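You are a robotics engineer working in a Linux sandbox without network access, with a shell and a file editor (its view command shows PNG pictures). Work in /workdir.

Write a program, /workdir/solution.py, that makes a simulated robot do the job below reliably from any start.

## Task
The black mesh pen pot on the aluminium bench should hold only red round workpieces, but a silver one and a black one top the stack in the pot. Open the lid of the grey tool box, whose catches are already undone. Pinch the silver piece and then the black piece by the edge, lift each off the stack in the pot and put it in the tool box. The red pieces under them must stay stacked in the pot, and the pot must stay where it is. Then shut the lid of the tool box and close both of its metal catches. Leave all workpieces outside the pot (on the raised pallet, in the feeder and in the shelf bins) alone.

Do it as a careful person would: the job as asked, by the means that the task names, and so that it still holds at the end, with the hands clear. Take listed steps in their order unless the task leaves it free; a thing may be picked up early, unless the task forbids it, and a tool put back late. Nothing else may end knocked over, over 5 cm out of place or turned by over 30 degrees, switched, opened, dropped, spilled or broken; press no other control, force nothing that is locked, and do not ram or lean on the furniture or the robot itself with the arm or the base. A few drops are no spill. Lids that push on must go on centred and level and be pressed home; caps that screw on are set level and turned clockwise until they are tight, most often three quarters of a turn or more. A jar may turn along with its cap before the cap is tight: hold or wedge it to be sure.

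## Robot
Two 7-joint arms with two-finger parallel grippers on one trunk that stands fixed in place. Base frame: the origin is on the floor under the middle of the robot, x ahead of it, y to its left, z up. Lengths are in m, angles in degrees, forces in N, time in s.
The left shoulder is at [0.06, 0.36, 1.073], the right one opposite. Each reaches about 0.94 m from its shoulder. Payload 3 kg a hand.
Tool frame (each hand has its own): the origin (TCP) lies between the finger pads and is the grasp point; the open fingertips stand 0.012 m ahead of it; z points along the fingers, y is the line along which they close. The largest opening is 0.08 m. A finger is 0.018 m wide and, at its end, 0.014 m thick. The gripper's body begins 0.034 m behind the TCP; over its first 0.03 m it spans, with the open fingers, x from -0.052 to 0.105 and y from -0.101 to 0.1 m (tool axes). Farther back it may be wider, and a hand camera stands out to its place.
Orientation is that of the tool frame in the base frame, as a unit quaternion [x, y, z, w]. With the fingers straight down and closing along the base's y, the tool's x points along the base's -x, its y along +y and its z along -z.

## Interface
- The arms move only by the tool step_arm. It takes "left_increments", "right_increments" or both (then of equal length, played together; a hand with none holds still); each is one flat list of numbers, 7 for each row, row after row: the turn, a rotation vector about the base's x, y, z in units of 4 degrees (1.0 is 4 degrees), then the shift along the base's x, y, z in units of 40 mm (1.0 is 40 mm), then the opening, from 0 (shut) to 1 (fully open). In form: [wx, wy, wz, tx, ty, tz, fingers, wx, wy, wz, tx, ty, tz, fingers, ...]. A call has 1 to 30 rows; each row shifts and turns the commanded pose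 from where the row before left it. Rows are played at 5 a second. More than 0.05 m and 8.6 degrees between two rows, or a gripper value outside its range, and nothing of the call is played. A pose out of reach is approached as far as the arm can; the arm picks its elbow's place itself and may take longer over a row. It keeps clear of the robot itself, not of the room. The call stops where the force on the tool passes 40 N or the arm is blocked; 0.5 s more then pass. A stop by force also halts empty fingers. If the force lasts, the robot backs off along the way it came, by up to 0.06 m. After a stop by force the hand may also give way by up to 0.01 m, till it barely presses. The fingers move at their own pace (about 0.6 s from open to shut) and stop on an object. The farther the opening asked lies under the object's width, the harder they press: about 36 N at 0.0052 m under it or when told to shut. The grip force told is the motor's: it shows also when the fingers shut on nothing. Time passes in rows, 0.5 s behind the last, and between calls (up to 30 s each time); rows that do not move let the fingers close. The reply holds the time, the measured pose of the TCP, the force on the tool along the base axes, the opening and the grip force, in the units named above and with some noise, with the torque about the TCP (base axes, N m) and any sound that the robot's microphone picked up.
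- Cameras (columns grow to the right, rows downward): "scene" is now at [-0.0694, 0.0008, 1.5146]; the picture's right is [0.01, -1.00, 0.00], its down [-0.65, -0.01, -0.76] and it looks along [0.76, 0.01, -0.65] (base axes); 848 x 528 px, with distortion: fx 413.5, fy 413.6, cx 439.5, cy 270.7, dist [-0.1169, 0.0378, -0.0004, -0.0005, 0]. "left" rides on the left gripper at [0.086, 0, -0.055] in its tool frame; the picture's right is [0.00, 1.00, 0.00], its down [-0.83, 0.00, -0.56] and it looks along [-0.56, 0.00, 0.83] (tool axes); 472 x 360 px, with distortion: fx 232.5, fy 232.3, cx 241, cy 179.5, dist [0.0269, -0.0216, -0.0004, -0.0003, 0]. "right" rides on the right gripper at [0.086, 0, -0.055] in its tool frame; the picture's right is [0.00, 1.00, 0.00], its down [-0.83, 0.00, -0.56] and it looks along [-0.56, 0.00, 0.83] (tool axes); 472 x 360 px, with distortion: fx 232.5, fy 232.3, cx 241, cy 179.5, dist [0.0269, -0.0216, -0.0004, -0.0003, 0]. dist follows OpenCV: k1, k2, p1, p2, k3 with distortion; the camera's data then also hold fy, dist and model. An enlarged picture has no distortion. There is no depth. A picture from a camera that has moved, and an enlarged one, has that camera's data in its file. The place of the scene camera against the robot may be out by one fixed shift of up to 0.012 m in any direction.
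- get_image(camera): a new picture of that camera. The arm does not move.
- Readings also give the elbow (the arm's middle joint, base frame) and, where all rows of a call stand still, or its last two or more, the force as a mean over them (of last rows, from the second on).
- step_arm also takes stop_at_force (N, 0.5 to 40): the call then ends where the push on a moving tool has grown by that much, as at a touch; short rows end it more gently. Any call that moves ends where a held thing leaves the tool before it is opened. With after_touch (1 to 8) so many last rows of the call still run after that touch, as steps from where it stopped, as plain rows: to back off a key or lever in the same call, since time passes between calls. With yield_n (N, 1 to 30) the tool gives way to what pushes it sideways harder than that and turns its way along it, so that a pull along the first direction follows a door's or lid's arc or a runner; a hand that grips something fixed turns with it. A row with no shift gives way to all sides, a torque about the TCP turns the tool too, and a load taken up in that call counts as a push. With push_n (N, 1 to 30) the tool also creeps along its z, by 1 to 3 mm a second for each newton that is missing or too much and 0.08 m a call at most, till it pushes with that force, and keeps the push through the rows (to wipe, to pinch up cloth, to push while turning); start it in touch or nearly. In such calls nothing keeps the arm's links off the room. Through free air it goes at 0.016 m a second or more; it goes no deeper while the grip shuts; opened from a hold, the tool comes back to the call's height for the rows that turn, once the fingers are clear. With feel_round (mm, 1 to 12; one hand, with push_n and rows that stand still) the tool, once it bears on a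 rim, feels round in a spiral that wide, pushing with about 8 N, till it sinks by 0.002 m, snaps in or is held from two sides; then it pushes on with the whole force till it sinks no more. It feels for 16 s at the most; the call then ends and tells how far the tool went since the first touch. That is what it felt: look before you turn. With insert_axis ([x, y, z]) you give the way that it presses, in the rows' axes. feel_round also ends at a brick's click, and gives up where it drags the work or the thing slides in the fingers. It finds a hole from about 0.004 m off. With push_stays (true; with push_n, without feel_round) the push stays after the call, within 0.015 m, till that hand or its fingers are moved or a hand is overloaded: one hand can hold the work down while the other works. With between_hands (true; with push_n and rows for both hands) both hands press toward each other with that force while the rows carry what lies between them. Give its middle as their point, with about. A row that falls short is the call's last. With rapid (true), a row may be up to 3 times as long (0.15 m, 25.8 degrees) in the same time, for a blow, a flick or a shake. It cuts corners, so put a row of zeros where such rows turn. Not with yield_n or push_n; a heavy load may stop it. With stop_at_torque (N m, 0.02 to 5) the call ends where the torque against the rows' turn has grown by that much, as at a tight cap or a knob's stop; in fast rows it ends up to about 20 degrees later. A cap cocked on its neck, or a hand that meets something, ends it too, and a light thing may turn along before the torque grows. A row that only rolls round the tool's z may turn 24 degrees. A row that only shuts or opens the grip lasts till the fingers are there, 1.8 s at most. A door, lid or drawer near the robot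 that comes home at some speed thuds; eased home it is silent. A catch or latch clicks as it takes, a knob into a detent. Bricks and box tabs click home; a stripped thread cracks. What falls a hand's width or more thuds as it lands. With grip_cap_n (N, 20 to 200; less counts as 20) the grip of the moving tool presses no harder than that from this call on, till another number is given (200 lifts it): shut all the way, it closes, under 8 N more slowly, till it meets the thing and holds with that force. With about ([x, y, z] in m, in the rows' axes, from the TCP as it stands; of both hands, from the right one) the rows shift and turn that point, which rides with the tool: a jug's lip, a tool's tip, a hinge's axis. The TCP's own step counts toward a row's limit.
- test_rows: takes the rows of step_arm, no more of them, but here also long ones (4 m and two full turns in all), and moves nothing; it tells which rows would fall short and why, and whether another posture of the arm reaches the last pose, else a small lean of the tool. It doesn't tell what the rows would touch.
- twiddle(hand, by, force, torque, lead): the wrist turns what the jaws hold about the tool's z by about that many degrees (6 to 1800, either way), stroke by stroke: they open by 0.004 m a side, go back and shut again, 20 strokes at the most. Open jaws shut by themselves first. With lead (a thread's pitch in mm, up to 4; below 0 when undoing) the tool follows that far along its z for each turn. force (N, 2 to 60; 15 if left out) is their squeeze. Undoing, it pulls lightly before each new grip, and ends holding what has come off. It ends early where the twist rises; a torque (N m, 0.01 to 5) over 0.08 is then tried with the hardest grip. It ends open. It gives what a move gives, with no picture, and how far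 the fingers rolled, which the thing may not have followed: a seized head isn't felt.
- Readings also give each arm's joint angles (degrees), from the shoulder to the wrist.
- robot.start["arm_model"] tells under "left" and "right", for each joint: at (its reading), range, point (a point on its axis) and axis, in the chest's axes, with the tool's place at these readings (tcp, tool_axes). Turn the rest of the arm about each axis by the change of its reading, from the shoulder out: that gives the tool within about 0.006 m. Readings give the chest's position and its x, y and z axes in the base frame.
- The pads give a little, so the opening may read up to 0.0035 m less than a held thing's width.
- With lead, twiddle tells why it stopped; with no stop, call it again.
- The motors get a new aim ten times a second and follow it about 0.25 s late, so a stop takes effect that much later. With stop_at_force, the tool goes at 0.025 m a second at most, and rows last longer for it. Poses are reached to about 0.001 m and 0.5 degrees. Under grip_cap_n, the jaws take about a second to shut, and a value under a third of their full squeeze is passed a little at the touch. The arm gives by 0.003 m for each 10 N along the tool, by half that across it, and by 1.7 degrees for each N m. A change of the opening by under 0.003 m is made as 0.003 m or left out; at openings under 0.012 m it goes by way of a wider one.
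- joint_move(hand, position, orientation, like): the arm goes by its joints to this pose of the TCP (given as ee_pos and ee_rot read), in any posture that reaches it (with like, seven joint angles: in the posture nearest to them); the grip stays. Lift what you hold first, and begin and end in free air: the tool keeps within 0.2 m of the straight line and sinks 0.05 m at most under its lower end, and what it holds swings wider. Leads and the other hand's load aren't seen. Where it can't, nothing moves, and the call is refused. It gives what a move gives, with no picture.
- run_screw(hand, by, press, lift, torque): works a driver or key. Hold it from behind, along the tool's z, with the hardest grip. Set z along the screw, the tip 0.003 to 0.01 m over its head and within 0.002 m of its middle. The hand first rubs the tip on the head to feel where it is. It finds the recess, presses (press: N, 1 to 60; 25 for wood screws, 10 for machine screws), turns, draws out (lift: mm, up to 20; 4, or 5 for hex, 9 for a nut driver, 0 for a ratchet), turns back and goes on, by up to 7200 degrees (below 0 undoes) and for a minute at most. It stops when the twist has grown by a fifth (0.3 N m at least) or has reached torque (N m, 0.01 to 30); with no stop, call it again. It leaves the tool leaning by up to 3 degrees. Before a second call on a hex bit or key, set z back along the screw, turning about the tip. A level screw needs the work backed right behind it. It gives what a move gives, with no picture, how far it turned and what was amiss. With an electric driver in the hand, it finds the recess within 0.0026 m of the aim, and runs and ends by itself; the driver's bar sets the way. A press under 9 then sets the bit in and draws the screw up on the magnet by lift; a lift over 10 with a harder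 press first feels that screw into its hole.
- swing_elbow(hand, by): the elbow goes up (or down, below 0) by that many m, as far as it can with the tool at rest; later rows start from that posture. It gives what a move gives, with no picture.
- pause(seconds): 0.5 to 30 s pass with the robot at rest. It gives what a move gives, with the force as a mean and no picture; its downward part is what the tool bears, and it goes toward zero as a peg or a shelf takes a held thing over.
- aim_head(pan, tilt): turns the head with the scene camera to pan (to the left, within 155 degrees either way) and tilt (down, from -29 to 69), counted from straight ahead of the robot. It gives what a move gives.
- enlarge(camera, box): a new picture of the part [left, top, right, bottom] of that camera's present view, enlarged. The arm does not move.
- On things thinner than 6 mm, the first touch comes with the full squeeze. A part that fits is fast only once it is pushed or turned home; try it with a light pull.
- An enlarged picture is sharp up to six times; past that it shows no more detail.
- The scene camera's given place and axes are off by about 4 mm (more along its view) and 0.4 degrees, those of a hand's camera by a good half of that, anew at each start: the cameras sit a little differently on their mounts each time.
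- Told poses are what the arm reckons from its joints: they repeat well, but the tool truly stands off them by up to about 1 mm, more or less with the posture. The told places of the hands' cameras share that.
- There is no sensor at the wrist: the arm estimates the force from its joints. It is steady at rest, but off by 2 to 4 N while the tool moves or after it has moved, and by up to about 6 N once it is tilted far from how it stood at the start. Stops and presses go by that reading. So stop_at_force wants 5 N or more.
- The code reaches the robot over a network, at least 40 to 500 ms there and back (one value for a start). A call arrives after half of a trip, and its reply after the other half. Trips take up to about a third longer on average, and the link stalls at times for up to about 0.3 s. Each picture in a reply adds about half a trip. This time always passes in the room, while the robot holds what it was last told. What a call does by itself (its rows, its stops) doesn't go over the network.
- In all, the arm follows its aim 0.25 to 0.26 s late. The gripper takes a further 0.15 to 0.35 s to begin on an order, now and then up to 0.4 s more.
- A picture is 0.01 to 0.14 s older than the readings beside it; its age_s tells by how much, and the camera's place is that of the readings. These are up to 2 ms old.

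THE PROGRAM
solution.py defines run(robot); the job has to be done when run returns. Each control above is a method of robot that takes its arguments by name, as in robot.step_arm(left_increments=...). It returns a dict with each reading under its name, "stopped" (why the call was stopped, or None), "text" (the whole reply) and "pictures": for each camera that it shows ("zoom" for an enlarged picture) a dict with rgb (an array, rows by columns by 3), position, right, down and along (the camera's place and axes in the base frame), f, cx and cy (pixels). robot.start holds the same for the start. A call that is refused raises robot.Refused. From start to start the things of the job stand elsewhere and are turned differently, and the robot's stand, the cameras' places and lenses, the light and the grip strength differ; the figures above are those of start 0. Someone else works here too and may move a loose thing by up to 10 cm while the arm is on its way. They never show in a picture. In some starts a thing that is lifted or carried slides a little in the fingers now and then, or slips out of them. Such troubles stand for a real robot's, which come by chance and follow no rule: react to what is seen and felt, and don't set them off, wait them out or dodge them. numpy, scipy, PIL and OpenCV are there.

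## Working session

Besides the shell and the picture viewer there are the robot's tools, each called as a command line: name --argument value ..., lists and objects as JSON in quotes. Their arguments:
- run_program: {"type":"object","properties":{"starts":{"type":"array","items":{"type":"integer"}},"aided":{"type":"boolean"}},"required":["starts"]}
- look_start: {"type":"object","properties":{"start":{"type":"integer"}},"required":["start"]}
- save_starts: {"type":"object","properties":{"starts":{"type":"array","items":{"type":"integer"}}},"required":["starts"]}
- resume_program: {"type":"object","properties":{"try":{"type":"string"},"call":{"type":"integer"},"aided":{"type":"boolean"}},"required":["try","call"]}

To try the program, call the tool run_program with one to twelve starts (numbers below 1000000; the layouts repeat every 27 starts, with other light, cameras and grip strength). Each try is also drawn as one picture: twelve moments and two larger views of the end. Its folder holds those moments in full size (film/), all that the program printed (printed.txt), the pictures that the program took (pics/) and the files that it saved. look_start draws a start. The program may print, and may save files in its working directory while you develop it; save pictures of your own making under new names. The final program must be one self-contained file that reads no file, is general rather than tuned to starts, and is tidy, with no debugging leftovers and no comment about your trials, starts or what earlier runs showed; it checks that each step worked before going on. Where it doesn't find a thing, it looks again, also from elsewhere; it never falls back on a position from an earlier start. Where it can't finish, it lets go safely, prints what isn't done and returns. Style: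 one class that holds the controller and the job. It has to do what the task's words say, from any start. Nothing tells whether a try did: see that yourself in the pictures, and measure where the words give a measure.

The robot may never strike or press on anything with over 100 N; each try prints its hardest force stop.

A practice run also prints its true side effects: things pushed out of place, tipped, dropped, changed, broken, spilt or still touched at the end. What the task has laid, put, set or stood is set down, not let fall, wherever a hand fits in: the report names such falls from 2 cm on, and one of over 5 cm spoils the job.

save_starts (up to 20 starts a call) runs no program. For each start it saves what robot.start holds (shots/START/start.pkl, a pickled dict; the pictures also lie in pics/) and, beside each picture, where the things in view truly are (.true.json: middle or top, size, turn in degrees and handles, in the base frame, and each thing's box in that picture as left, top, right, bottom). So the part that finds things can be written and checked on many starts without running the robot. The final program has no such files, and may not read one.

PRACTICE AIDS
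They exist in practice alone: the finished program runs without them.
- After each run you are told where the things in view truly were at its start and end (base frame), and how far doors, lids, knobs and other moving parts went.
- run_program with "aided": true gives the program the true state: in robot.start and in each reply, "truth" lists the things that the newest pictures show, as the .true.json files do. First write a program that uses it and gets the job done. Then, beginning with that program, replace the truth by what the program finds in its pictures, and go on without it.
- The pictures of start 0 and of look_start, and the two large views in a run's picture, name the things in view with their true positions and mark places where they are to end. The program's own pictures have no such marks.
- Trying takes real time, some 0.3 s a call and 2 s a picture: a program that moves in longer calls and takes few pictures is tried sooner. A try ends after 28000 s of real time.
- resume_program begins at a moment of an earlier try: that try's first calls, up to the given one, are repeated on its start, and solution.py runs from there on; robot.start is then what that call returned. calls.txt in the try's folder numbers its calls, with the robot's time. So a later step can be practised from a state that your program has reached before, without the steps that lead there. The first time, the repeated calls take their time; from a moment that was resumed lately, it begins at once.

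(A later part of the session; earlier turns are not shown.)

```bash
cd /workdir; ls; wc -l src/*; cat build.sh; cat lg.sh; cat drop_tail.py; cat dev_tail.py; cat ed.py
```

```text
build.sh
dev_tail.py
devbase.py
drop_tail.py
ed.py
evalbox.py
fing.py
job.py
lg.sh
linefit.py
meas.py
mont.py
p1.txt
p2.txt
pan.py
percdev.py
pics
plandev.py
replay.py
runs
shots
solution.py
src
src_v1
start0
summ.py
survdev.py
t1.py
t2.py
v
  118 src/00_head.py
   29 src/10_init.py
  145 src/20_scene.py
  212 src/30_see.py
  246 src/40_arm.py
  120 src/50_routes.py
   94 src/60_move.py
  244 src/70_look.py
  155 src/80_job.py
 1363 total
#!/bin/bash
# build.sh [dev|final] [extra tail]
cd /workdir; cat src/[0-9]*.py > solution.py
[ "$1" = dev ] && cat dev_tail.py $2 >> solution.py
python3 -c "import ast;ast.parse(open('/workdir/solution.py').read())" && wc -l solution.py
#!/bin/bash
# compact log view: lg.sh run [head count]
echo "== $1"; sed -e 's/ catches \[.*//; s/true tilt/tt/; s/  */ /g; s/While trying to put the//; s/the force on the tool changed.*/force/; s/; the commanded pose.*//; s/ t=[0-9.]*//' runs/$1/log.txt | awk '/DROP|left the tool/{f=1} f' | grep -v '^box.* ok\|^pot.* ok' | cut -c1-130 | head -${2:-50}


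TRIES = 7
_swing, _take = Dev.swing, Dev.take_piece
def take_piece(s, colour):
    if not hasattr(s, 'rng'): s.rng = np.random.default_rng(int(abs(s.state[0]) * 1e6)); s.drops = {'silver': 2, 'black': 2}
    _take(s, colour)
    s.drop_in = None
    if s.drops[colour]:
        s.drops[colour] -= 1; s.drop_in = int(s.rng.choice([0, 0, 1, 1, 2, 3]))
def swing(s, hand, goal, *a):
    if s.held[hand] and s.drop_in is not None:
        if s.drop_in == 0:
            q = s.joints(hand); _swing(s, hand, q + s.rng.uniform(0.02, 0.9) * (goal - q))
            log('DROP at', np.round(s.pose(hand)[0], 3)); s.drop_in = None
            s.grip(hand, 0.06); s.command('pause', seconds=2); s.check_hold(hand)
        s.drop_in -= 1
    return _swing(s, hand, goal, *a)
Dev.swing, Dev.take_piece = swing, take_piece


import pickle, time, traceback
LOG = open('log.txt', 'w'); say = print
def print(*a): say(*a, file=LOG, flush=True)
def log(*a): say(*a, file=LOG, flush=True)
def print(*a): say(*a); log('>>>', *a)
HOOK = {}


class Tap:
    """Development only: records every call and reply."""
    def __init__(s, robot):
        s.r, s.start, s.Refused, s.truth, s.n, s.pieces = robot, robot.start, robot.Refused, {}, 0, []
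        s.note(robot.start)
    def note(s, reply):
        T = reply.get('truth')
        if T is not None:
            T = T['things'] if isinstance(T, dict) else T
            s.pieces = [t for t in T if t['name'] == 'round workpiece']
            s.truth.update({t['name']: t for t in T})
    def __getattr__(s, name):
        def call(**k):
            s.n += 1
            try:
                reply = getattr(s.r, name)(**k)
            except s.Refused as e:
                log('   REFUSED', s.n, name, str(e)[:100]); raise
            s.note(reply); s.last = reply
            odd = [l for l in reply['text'].split('\n') if l and not l.startswith(('time_s', 'left_', 'right_', 'chest', 'head pan', 'left joints', 'right joints'))] if name in ('step_arm', 'joint_move', 'pause') else []
            if odd: log('   #%d %s t=%.1f' % (s.n, name, reply['time_s']), ' / '.join(odd)[:130])
            return reply
        return call


class Dev(Job):
    def true_box(s):
        T = s.robot.truth
        if 'tool box lid' not in T: return None
        lid = T['tool box lid']; a = np.array(lid['axis'], float); piv = np.array(lid['pivot'])
        yaw = np.degrees(np.arctan2(-a[0], a[1]))
        if 'tool box' in T:
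            yaw = (yaw + (T['tool box']['yaw'] - yaw + 45) % 90 - 45 + yaw) / 2
        u = turn(EZ, yaw)[:2, 0]; c = piv[:2] - 0.104 * u
        if 'tool box' in T: c = (c + np.array(T['tool box']['centre'][:2]) + 0.002 * u) / 2
        return np.array([*c, yaw])
    def best_guess(s, places, guesses, spread, judge, needed):
        ratings = []
        def noted():
            ratings.append(judge()); return ratings[-1]
        ok = super().best_guess(places, guesses, spread, noted, needed)
        T = s.robot.truth; kind = {0: 'box', POT[0]: 'pot', PIECE[0]: 'piece'}.get(places[0], 'catch')
        line = '%s #%d t=%.0f %s %s' % (kind, s.robot.n, s.reading['time_s'], 'ok' if ok else 'FAIL', np.round(sorted(ratings)[::-1][:3], 2).tolist())
        if kind == 'box':
            tb = s.true_box() if s.aided else None
            if tb is None: line += ' %s lid %.0f' % (np.round(s.state[BOX], 3), s.state[LID])
            else:
                e = np.append(s.state[BOX[:2]] - tb[:2], 0) @ turn(EZ, tb[2])
                line += ' err %s %.1f lid %.0f/%s catches %s' % (np.round(e[:2] * 1e3, 1), (s.state[2] - tb[2] + 180) % 360 - 180, s.state[LID], T['tool box lid'].get('now'), [T.get('tool box %s catch' % h, {}).get('now') for h in HANDS])
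        elif kind in ('pot', 'piece'):
            p = s.state[PIECE[:3]] if kind == 'piece' else s.stack_piece()[:3]
            line += ' at %s' % np.round(p, 3)
            if kind == 'piece': line += ' tilt %.0f' % np.degrees(np.arccos(abs(unit(s.state[PIECE[3:]])[2])))
            if s.robot.pieces:
                t = min(s.robot.pieces, key=lambda t: length(p - t['centre'])); line += ' err %s true tilt %s' % (np.round((p - t['centre']) * 1e3, 1), t.get('tilt'))
        else: line += ' %s' % s.state[places]
        log(line); return ok
    def watch_hold(s, hand, shot):
        before = s.held[hand].middle; r = super().watch_hold(hand, shot)
        log('  HOLD', np.round(s.held[hand].middle * 1e3, 1), 'slid %.1f' % (1e3 * (s.held[hand].middle - before)[2])); return r
    def piece_looks(s, shot, colour):
        c = super().piece_looks(shot, colour)
        if c == (colour == 'red'): log('  looks', colour, c)
        return c
    def inspect(s, colour, place, *a):
        log(' inspect', np.round(place, 3), a[0]); return super().inspect(colour, place, *a)
    def look(s, *cameras):
        shots = []
        for c in cameras:
            r = s.robot.get_image(camera=c)
            caller = [f.name for f in traceback.extract_stack()[-4:-1]]
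            s.looks.append(dict(camera=c, n=s.robot.n, tag=caller, picture=r['pictures'][c], truth=r.get('truth'),
                                attrs=pickle.loads(pickle.dumps({k: getattr(s, k) for k in ('state', 'spread', 'stacked', 'held', 'stowed', 'box_found', 'pot_found', 'panel_found', 'fell_at', 'opening')})),
                                reading={k: v for k, v in s.reading.items() if k not in ('pictures', 'truth', 'text')}))
            shots.append(s.read_picture(c, r['pictures'][c]))
        return shots
    def approach(s, find_plans, route, *a):
        def noted():
            plans = find_plans()
            if plans:
                p = plans[0]; log('PLAN', route.__name__, p.hand, 'cost %.1f' % p.cost, [round(float(c), 3) for c in p.choice if np.isscalar(c)], np.round(p.info).astype(int).tolist() if hasattr(p, 'info') else '')
            return plans
        return super().approach(noted, route, *a)
    def grip(s, hand, opening, **k):
        w = super().grip(hand, opening, **k)
        if opening == 0: log('  grip #%d' % s.robot.n, w, s.reading[hand + '_grasp_force'], 'at', s.reading[hand + '_ee_pos'])
        return w
    def travel(s, hand, goal):
        super().travel(hand, goal); d = np.abs(s.joints(hand) - goal).max()
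        if d > 3: log('  travel posture off by %.1f' % d, np.round(s.joints(hand) - goal))


def run(robot):
    job = Dev(Tap(robot)); job.looks = []; job.aided = 'truth' in robot.start
    start = dict(robot.start)
    try:
        job.work()
    except BaseException:
        print(traceback.format_exc()[-700:])
    log('END t=%.0f calls %d cpu %.0f' % (job.reading['time_s'], job.robot.n, time.process_time()))
    pickle.dump(dict(start=start, looks=job.looks), open('looks.pkl', 'wb'))
def sub(f,a,b,n=1):
    f=[x for x in __import__('glob').glob('/workdir/src/'+f+'*')][0] if not f.startswith('/') and f[0].isdigit() else f
    s=open(f).read(); assert s.count(a)>=1,(f,a); open(f,'w').write(s.replace(a,b) if n==0 else s.replace(a,b,n))
def cut(f,a,b,new):
    f=[x for x in __import__('glob').glob('/workdir/src/'+f+'*')][0] if f[0].isdigit() else f
    s=open(f).read(); i=s.index(a); k=len(s) if b is None else s.index(b,i); open(f,'w').write(s[:i]+new+s[k:])
```

```bash
cd /workdir; cat src/00* src/10* src/20*
```

```text
"""Move the silver and the black workpiece from the pen pot into the tool box.

The program keeps one estimate of the scene (box, lid, pot, bench height and the mounting errors
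of the cameras) and updates it by fitting the outlines of the things to every picture.  Each step
is chosen from many ways to do it, by the reach of the arms and their distance from all things.

Box frame: origin on the bench under the box's middle, u from the catches to the hinge, v along
the hinge, z up.  Lengths are in metres and angles in degrees.
"""
import itertools
from types import SimpleNamespace as Record

import cv2
import numpy as np
from scipy.sparse.csgraph import dijkstra
from scipy.spatial.transform import Rotation

HANDS = ('left', 'right')
EX, EY, EZ = np.eye(3)

# The bench, and how high the other things near the job stand on it.
BENCH_HEIGHT, CLUTTER_HEIGHT = 0.78, 0.07
WORK_MIDDLE, WORK_REACH = (0.6, 0.0), 0.45

# Tool box.
HALF_U, HALF_V, RIM, WALL = 0.0987, 0.1993, 0.123, 0.003
LID_FOOT, LID_TOP, LID_OPEN = 0.124, 0.177, 105.0
HINGE = np.array([0.104, 0.0, 0.124])
TAB = np.array([-0.1055, 0.0, 0.1295])
TAB_WIDTH = 0.070
LID_KNOBS = ((-0.1088, 0, TAB_WIDTH / 2), (-0.1075, 0.112, 0.018), (-0.1075, -0.112, 0.018))
HANDLE_TOP = 0.209
CATCH_PIVOT = np.array([-0.1026, 0.112, 0.092])
CATCH_OPEN, CATCH_LENGTH, CATCH_HALF, CATCH_FACE, CATCH_LIP = 100.0, 0.047, 0.019, 0.0075, 0.0125

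# Control box with the colour tester and the feeder, from the foot of its green key.
GREEN_KEY, BLUE_KEY, STOP_COLLAR = np.array([(0, 0, 0.058), (0, -0.041, 0.058), (0.005, -0.093, 0.056)])
PANEL_BLOCKS = [((-0.065, -0.14, 0), (0.07, 0.22, 0.063)), ((-0.025, -0.07, 0), (0.035, 0.08, 0.07)),
                ((-0.02, 0.035, 0), (0.035, 0.08, 0.085)), ((-0.025, -0.12, 0), (0.03, -0.066, 0.105)),
                ((0.07, -0.14, 0), (0.21, 0.34, 0.08)), ((0.125, 0.125, 0), (0.2, 0.2, 0.215))]

# Pen pot and workpieces; the stack stands on an eraser.
POT_RADIUS, POT_HEIGHT, WIRE = 0.040, 0.098, 0.0018
PIECE_RADIUS, PIECE_HEIGHT, STACK_FOOT = 0.020, 0.0225, 0.0155
STACK = ('red', 'red', 'red', 'black', 'silver')
TO_MOVE = ('silver', 'black')

# Gripper, in the tool frame.
FULL_WIDTH = 0.080
LENS, LENS_AXIS = np.array([(0.086, 0, -0.055), (-0.56, 0, 0.83)])
FINGERTIP = np.array([0.009, 0.014, 0.012])
FINGER_EDGES = (((0.0088, 0.0093, -0.005), (0.0088, 0.0091, 0.011), EY),
                ((0.008, 0.0074, -0.006), (-0.008, 0.0074, -0.006), EY),
                ((0.0088, 0.001, 0.0098), (0.0088, 0.008, 0.0098), EZ),
                ((-0.0088, 0.001, -0.005), (-0.0088, 0.007, -0.005), -EZ))
DOWN = np.diag([-1.0, 1.0, -1.0])
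HAND_BALLS = np.array(
    [(0, y, z, r) for y in np.linspace(-0.08, 0.08, 8) for z, r in ((-0.057, 0.023), (-0.085, 0.026))]
    + [(x, y, -0.044, 0.011) for x in (-0.011, 0.011) for y in np.linspace(-0.092, 0.092, 11)]
    + [(0, y, z, 0.018) for y in (-0.088, 0.088) for z in (-0.07, -0.105)]
    + [(-0.038, y, z, 0.016) for y in (-0.007, 0.007) for z in (-0.052, -0.069)]
    + [(0.088, 0, -0.064, 0.023), (0.062, 0, -0.079, 0.013), (0.04, 0, -0.088, 0.013)]
    + [(x, y * side, -0.128, r) for x, y, r in ((-0.03, 0.03, 0.033), (-0.048, 0.052, 0.027)) for side in (-1, 1)]
    + [(0, 0, -0.125, 0.047), (0, 0, -0.16, 0.047), (0, 0, -0.2, 0.055), (0, 0, -0.245, 0.055)])
HAND_HULL = np.array([(0, -0.06, -0.075, 0.055), (0, 0.06, -0.075, 0.055), (0, 0, -0.01, 0.05),
                      (0.08, 0, -0.07, 0.035), (0, 0, -0.14, 0.07), (0, 0, -0.23, 0.06)])

# Trunk and arms.
MAST_BALLS = np.array([(-0.12, 0, z, 0.09) for z in np.arange(0.8, 1.6, 0.12)])
REST_POINT = np.array([0.33, 0.46, 1.30])
ELBOW_STRETCHED = 36.0
TRIES = 6
ROW_TIME, ROW_SHIFT, ROW_TURN, MOST_ROWS = 0.2, 0.04, 4.0, 30

# Places in the estimate: box x, y, yaw; lid angle; catch angles; bench height; pot x, y; middle and axis
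# of the piece in question; control box x, y, yaw; shift and turn of each camera and of a single view.
BOX, LID, CATCHES, BENCH = [0, 1, 2], 3, [4, 5], 6
POT, PIECE, PANEL = [7, 8], list(range(9, 15)), [15, 16, 17]
CAMERA = {name: list(range(18 + 6 * i, 24 + 6 * i)) for i, name in enumerate(('scene', *HANDS))}
VIEW = list(range(36, 42))


def turn(axis, degrees):
    """Rotation matrices about unit axes; broadcasts over leading dimensions."""
    angle = np.radians(np.asarray(degrees, float))[..., None, None]
    cross = np.cross(np.eye(3), np.asarray(axis, float)[..., None, :])
    return np.eye(3) + np.sin(angle) * cross + (1 - np.cos(angle)) * (cross @ cross)


def turn_between(start, end):
    """Rotation vectors (radians) that carry one orientation into the other."""
    change = end @ np.swapaxes(start, -1, -2)
    return Rotation.from_matrix(change.reshape(-1, 3, 3)).as_rotvec().reshape(change.shape[:-1])


def length(vectors):
    return np.sqrt((np.asarray(vectors) ** 2).sum(-1))


def unit(vectors):
    return vectors / np.maximum(length(vectors), 1e-9)[..., None]


def apply(matrices, vectors):
    return (matrices @ np.asarray(vectors, float)[..., None])[..., 0]


def place_balls(shape, point, axes):
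    """Balls (x, y, z, radius) that are given in the tool frame, at one or many tool poses."""
    centres = shape[:, :3] @ np.swapaxes(axes, -1, -2) + point[..., None, :]
    return np.concatenate([centres, np.broadcast_to(shape[:, 3:], centres.shape[:-1] + (1,))], -1)


def shortfall(value, enough):
    """A cost that grows from 0 to 1 as a value falls from enough to nothing."""
    return np.maximum(1 - value / enough, 0) ** 2


class Job:
    """The controller of both arms, and the job that it does."""

    class Trouble(Exception):
        """A step did not go as planned."""

    def __init__(self, robot):
        self.robot = robot
        self.reading = robot.start
        self.arms = {hand: self.read_arm(hand) for hand in HANDS}
        self.way_out = dict.fromkeys(HANDS)
        self.opening = dict.fromkeys(HANDS, FULL_WIDTH)
        self.held = dict.fromkeys(HANDS)
        self.state = np.zeros(VIEW[-1] + 1)
        self.spread = np.eye(len(self.state)) * 1e-8
        self.state[BENCH] = BENCH_HEIGHT
        self.state[CATCHES] = CATCH_OPEN
        self.loosen([BENCH], 0.001)
        self.loosen(CAMERA['scene'], [0.007] * 3 + [0.4] * 3)
        for hand in HANDS:
            self.loosen(CAMERA[hand], [0.002, 0.002, 0.003] + [0.25] * 3)
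        self.box_found = self.pot_found = self.panel_found = False
        self.stacked = len(STACK)
        self.stowed = {}
        self.tidy_shots = self.plan = self.fell_at = None
        self.failed_plans = []
        self.clicked = False
        self.rest = {hand: self.rest_posture(hand) for hand in HANDS}

    # ------------------------------------------------------------------ the scene's geometry

    def frame(self, part, state=None, angle=None):
        """Orientation and origin of a part in the base frame, at its estimated or a given angle."""
        state = self.state if state is None else state
        if part == 'pot':
            return np.eye(3), np.append(state[POT], state[BENCH])
        if part == 'piece':
            middle, axis = state[PIECE[:3]], unit(state[PIECE[3:]])
            across = unit(np.cross(axis, (1, 0.3, -1.6)))
            return np.column_stack([across, np.cross(axis, across), axis]), middle
        x, y, yaw = state[PANEL if part == 'panel' else BOX]
        axes, origin = turn(EZ, yaw), np.array([x, y, state[BENCH]])
        if part == 'lid':
            swing = turn(EY, state[LID] if angle is None else angle)
            return axes @ swing, origin + apply(axes, HINGE - apply(swing, HINGE))
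        if part in CATCHES:
            return axes @ turn(-EY, state[part]), origin + axes @ self.catch_pivot(part)
        return axes, origin

    @staticmethod
    def catch_pivot(catch):
        return CATCH_PIVOT * [1, 1 if catch == CATCHES[0] else -1, 1]

    def locate(self, part, points, state=None, angle=None):
        """Points given in a part's frame, in the base frame."""
        axes, origin = self.frame(part, state, angle)
        return apply(axes, points) + origin

    @staticmethod
    def solids():
        """The tool box as blocks: {part: [(low corner, high corner), ...]}."""
        u, v = HALF_U, HALF_V

        def walls(low, high):
            return [((-u, -v, low), (WALL - u, v, high)), ((u - WALL, -v, low), (u, v, high)),
                    ((-u, -v, low), (u, WALL - v, high)), ((-u, v - WALL, low), (u, v, high))]
        roof = [((-u, -v, LID_TOP - WALL), (u, v, LID_TOP))]
        knobs = [((front, at - half, LID_FOOT), (-u, at + half, LID_FOOT + 0.011)) for front, at, half in LID_KNOBS]
        handle = [((-0.006, -0.082, LID_TOP), (0.006, 0.082, HANDLE_TOP))]
        catch = [((-CATCH_FACE, -CATCH_HALF, 0), (0.002 - CATCH_FACE, CATCH_HALF, CATCH_LENGTH)),
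                 ((-CATCH_LIP, -CATCH_HALF, CATCH_LENGTH - 0.002), (0, CATCH_HALF, CATCH_LENGTH))]
        return {'body': walls(0, RIM), 'lid': walls(LID_FOOT, LID_TOP) + roof + knobs + handle,
                CATCHES[0]: catch, CATCHES[1]: catch}

    @staticmethod
    def line(part, start, end, bright=(0, 0, 0), spacing=0.012):
        """Marks along a straight edge; `bright` points to its brighter side, where that is known."""
        start, end = np.array(start, float), np.array(end, float)
        count = max(3, int(length(end - start) / spacing))
        points = start + ((np.arange(count) + 1) / (count + 1))[:, None] * (end - start)
        return Record(part=part, points=points, along=np.tile(unit(end - start), (count, 1)),
                      bright=np.tile(np.array(bright, float), (count, 1)))

    @staticmethod
    def ring(part, radius, height, outward=0.0, upward=0.0):
        """Marks round a level circle, brighter `outward` and `upward` where that is known."""
        spokes = apply(turn(EZ, np.arange(0, 360, 10)), EX)
        return Record(part=part, points=radius * spokes + height * EZ, along=np.cross(EZ, spokes),
                      bright=outward * spokes + upward * EZ)

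    def rectangle(self, part, inset, height, outward=0.0, upward=0.0):
        corners = np.array([(-1, -1, 0), (1, -1, 0), (1, 1, 0), (-1, 1, 0)]) * [HALF_U - inset, HALF_V - inset, 0]
        return [self.line(part, a + height * EZ, b + height * EZ, outward * unit(a + b) + upward * EZ)
                for a, b in zip(corners, np.roll(corners, -1, axis=0))]

    def shell_marks(self):
        """The edges of the box's body and lid; shut, they have a dark seam between them."""
        marks = self.rectangle('body', 0, 0.0005, upward=-1) + self.rectangle('lid', -0.0005, LID_TOP)
        if self.state[LID] < 2:
            marks += self.rectangle('body', 0, RIM + 0.001, upward=1)
        else:
            marks += self.rectangle('body', 0.0018, RIM, outward=1) + self.rectangle('lid', 0.0004, LID_FOOT)
        for u, v in itertools.product((-HALF_U, HALF_U), (-HALF_V, HALF_V)):
            marks += [self.line('body', (u, v, 0), (u, v, RIM)), self.line('lid', (u, v, LID_FOOT), (u, v, LID_TOP))]
        return marks

    def catch_marks(self, catch):
        marks = [self.line(catch, (-CATCH_FACE, v, 0.004), (-CATCH_FACE, v, CATCH_LENGTH), spacing=0.004)
                 for v in (-CATCH_HALF, CATCH_HALF)]
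        return marks + [self.line(catch, (u, -CATCH_HALF, z), (u, CATCH_HALF, z), spacing=0.005)
                        for u, z in ((0, CATCH_LENGTH), (-CATCH_FACE, CATCH_LENGTH))]

    def front_marks(self, shot):
        """The tab and the knobs on the lid, and the catches."""
        marks, low, top = [], LID_FOOT + 0.0015, LID_FOOT + 0.0098
        for front, middle, half in LID_KNOBS:
            marks.append(self.line('lid', (front, middle - half, low), (front, middle + half, low), spacing=0.006))
            for v in (middle - half, middle + half):
                marks += [self.line('lid', (front, v, LID_FOOT), (front, v, top)),
                          self.line('lid', (front, v, top), (-HALF_U, v, top))]
        return marks + self.catch_marks(CATCHES[0]) + self.catch_marks(CATCHES[1])

    def box_marks(self, shot):
        return self.shell_marks() + self.front_marks(shot)

    @staticmethod
    def only(mark, kept):
        return Record(part=mark.part, points=mark.points[kept], along=mark.along[kept], bright=mark.bright[kept])

    def pot_marks(self, shot):
        """The near half of the pot's foot, and both sides of its wire rim."""
        eye = shot.eye - self.frame('pot')[1]
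        foot = self.ring('pot', POT_RADIUS, 0.001, outward=1)
        marks = [self.only(foot, foot.bright @ unit(eye * [1, 1, 0]) > -0.1)]
        for side in (-1, 1):
            rim = self.ring('pot', POT_RADIUS - WIRE, POT_HEIGHT - WIRE)
            rim.bright = side * unit(np.cross(rim.along, eye - rim.points))
            rim.points = rim.points + WIRE * rim.bright
            marks.append(rim)
        return marks

    def piece_marks(self, shot):
        """The edges of a piece that face a camera."""
        axes, middle = self.frame('piece')
        eye = (shot.eye - middle) @ axes
        near = np.copysign(PIECE_HEIGHT / 2, eye[2])
        far_end = self.ring('piece', PIECE_RADIUS, -near)
        marks = [self.ring('piece', PIECE_RADIUS - 0.0003, 0.975 * near),
                 self.only(far_end, far_end.points[:, :2] @ eye[:2] > PIECE_RADIUS ** 2)]
        if length(eye[:2]) > 0.25 * abs(eye[2]) + PIECE_RADIUS:
            grazing = np.degrees(np.arccos(PIECE_RADIUS / length(eye[:2])))
            for edge in PIECE_RADIUS * apply(turn(EZ, [-grazing, grazing]), unit(eye * [1, 1, 0])):
                marks.append(self.line('piece', edge - near * EZ, edge + near * EZ, spacing=0.004))
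        return marks

    def plain_marks(self, shot):
        """Rings on the faces of a piece, along which a camera should see no edge."""
        axes, middle = self.frame('piece')
        eye = (shot.eye - middle) @ axes
        marks = [self.ring('piece', radius, np.copysign(PIECE_HEIGHT / 2, eye[2])) for radius in (0.005, 0.012)]
        for height in (-0.005, 0, 0.005):
            band = self.ring('piece', PIECE_RADIUS, height)
            marks.append(self.only(band, (unit(eye - band.points) * band.points).sum(-1) > 0.3 * PIECE_RADIUS))
        return marks

    def finger_marks(self, shot):
        """The edges of the fingertips, which tie a hand's camera to its tool."""
        marks = []
        for side in (-1, 1):
            for start, end, bright in FINGER_EDGES:
                ends = (np.array([start, end]) + shot.width / 2 * EY) * [1, side, 1]
                marks.append(self.line('tool', *ends, np.multiply(bright, [1, side, 1]), spacing=0.0015))
        return marks
```

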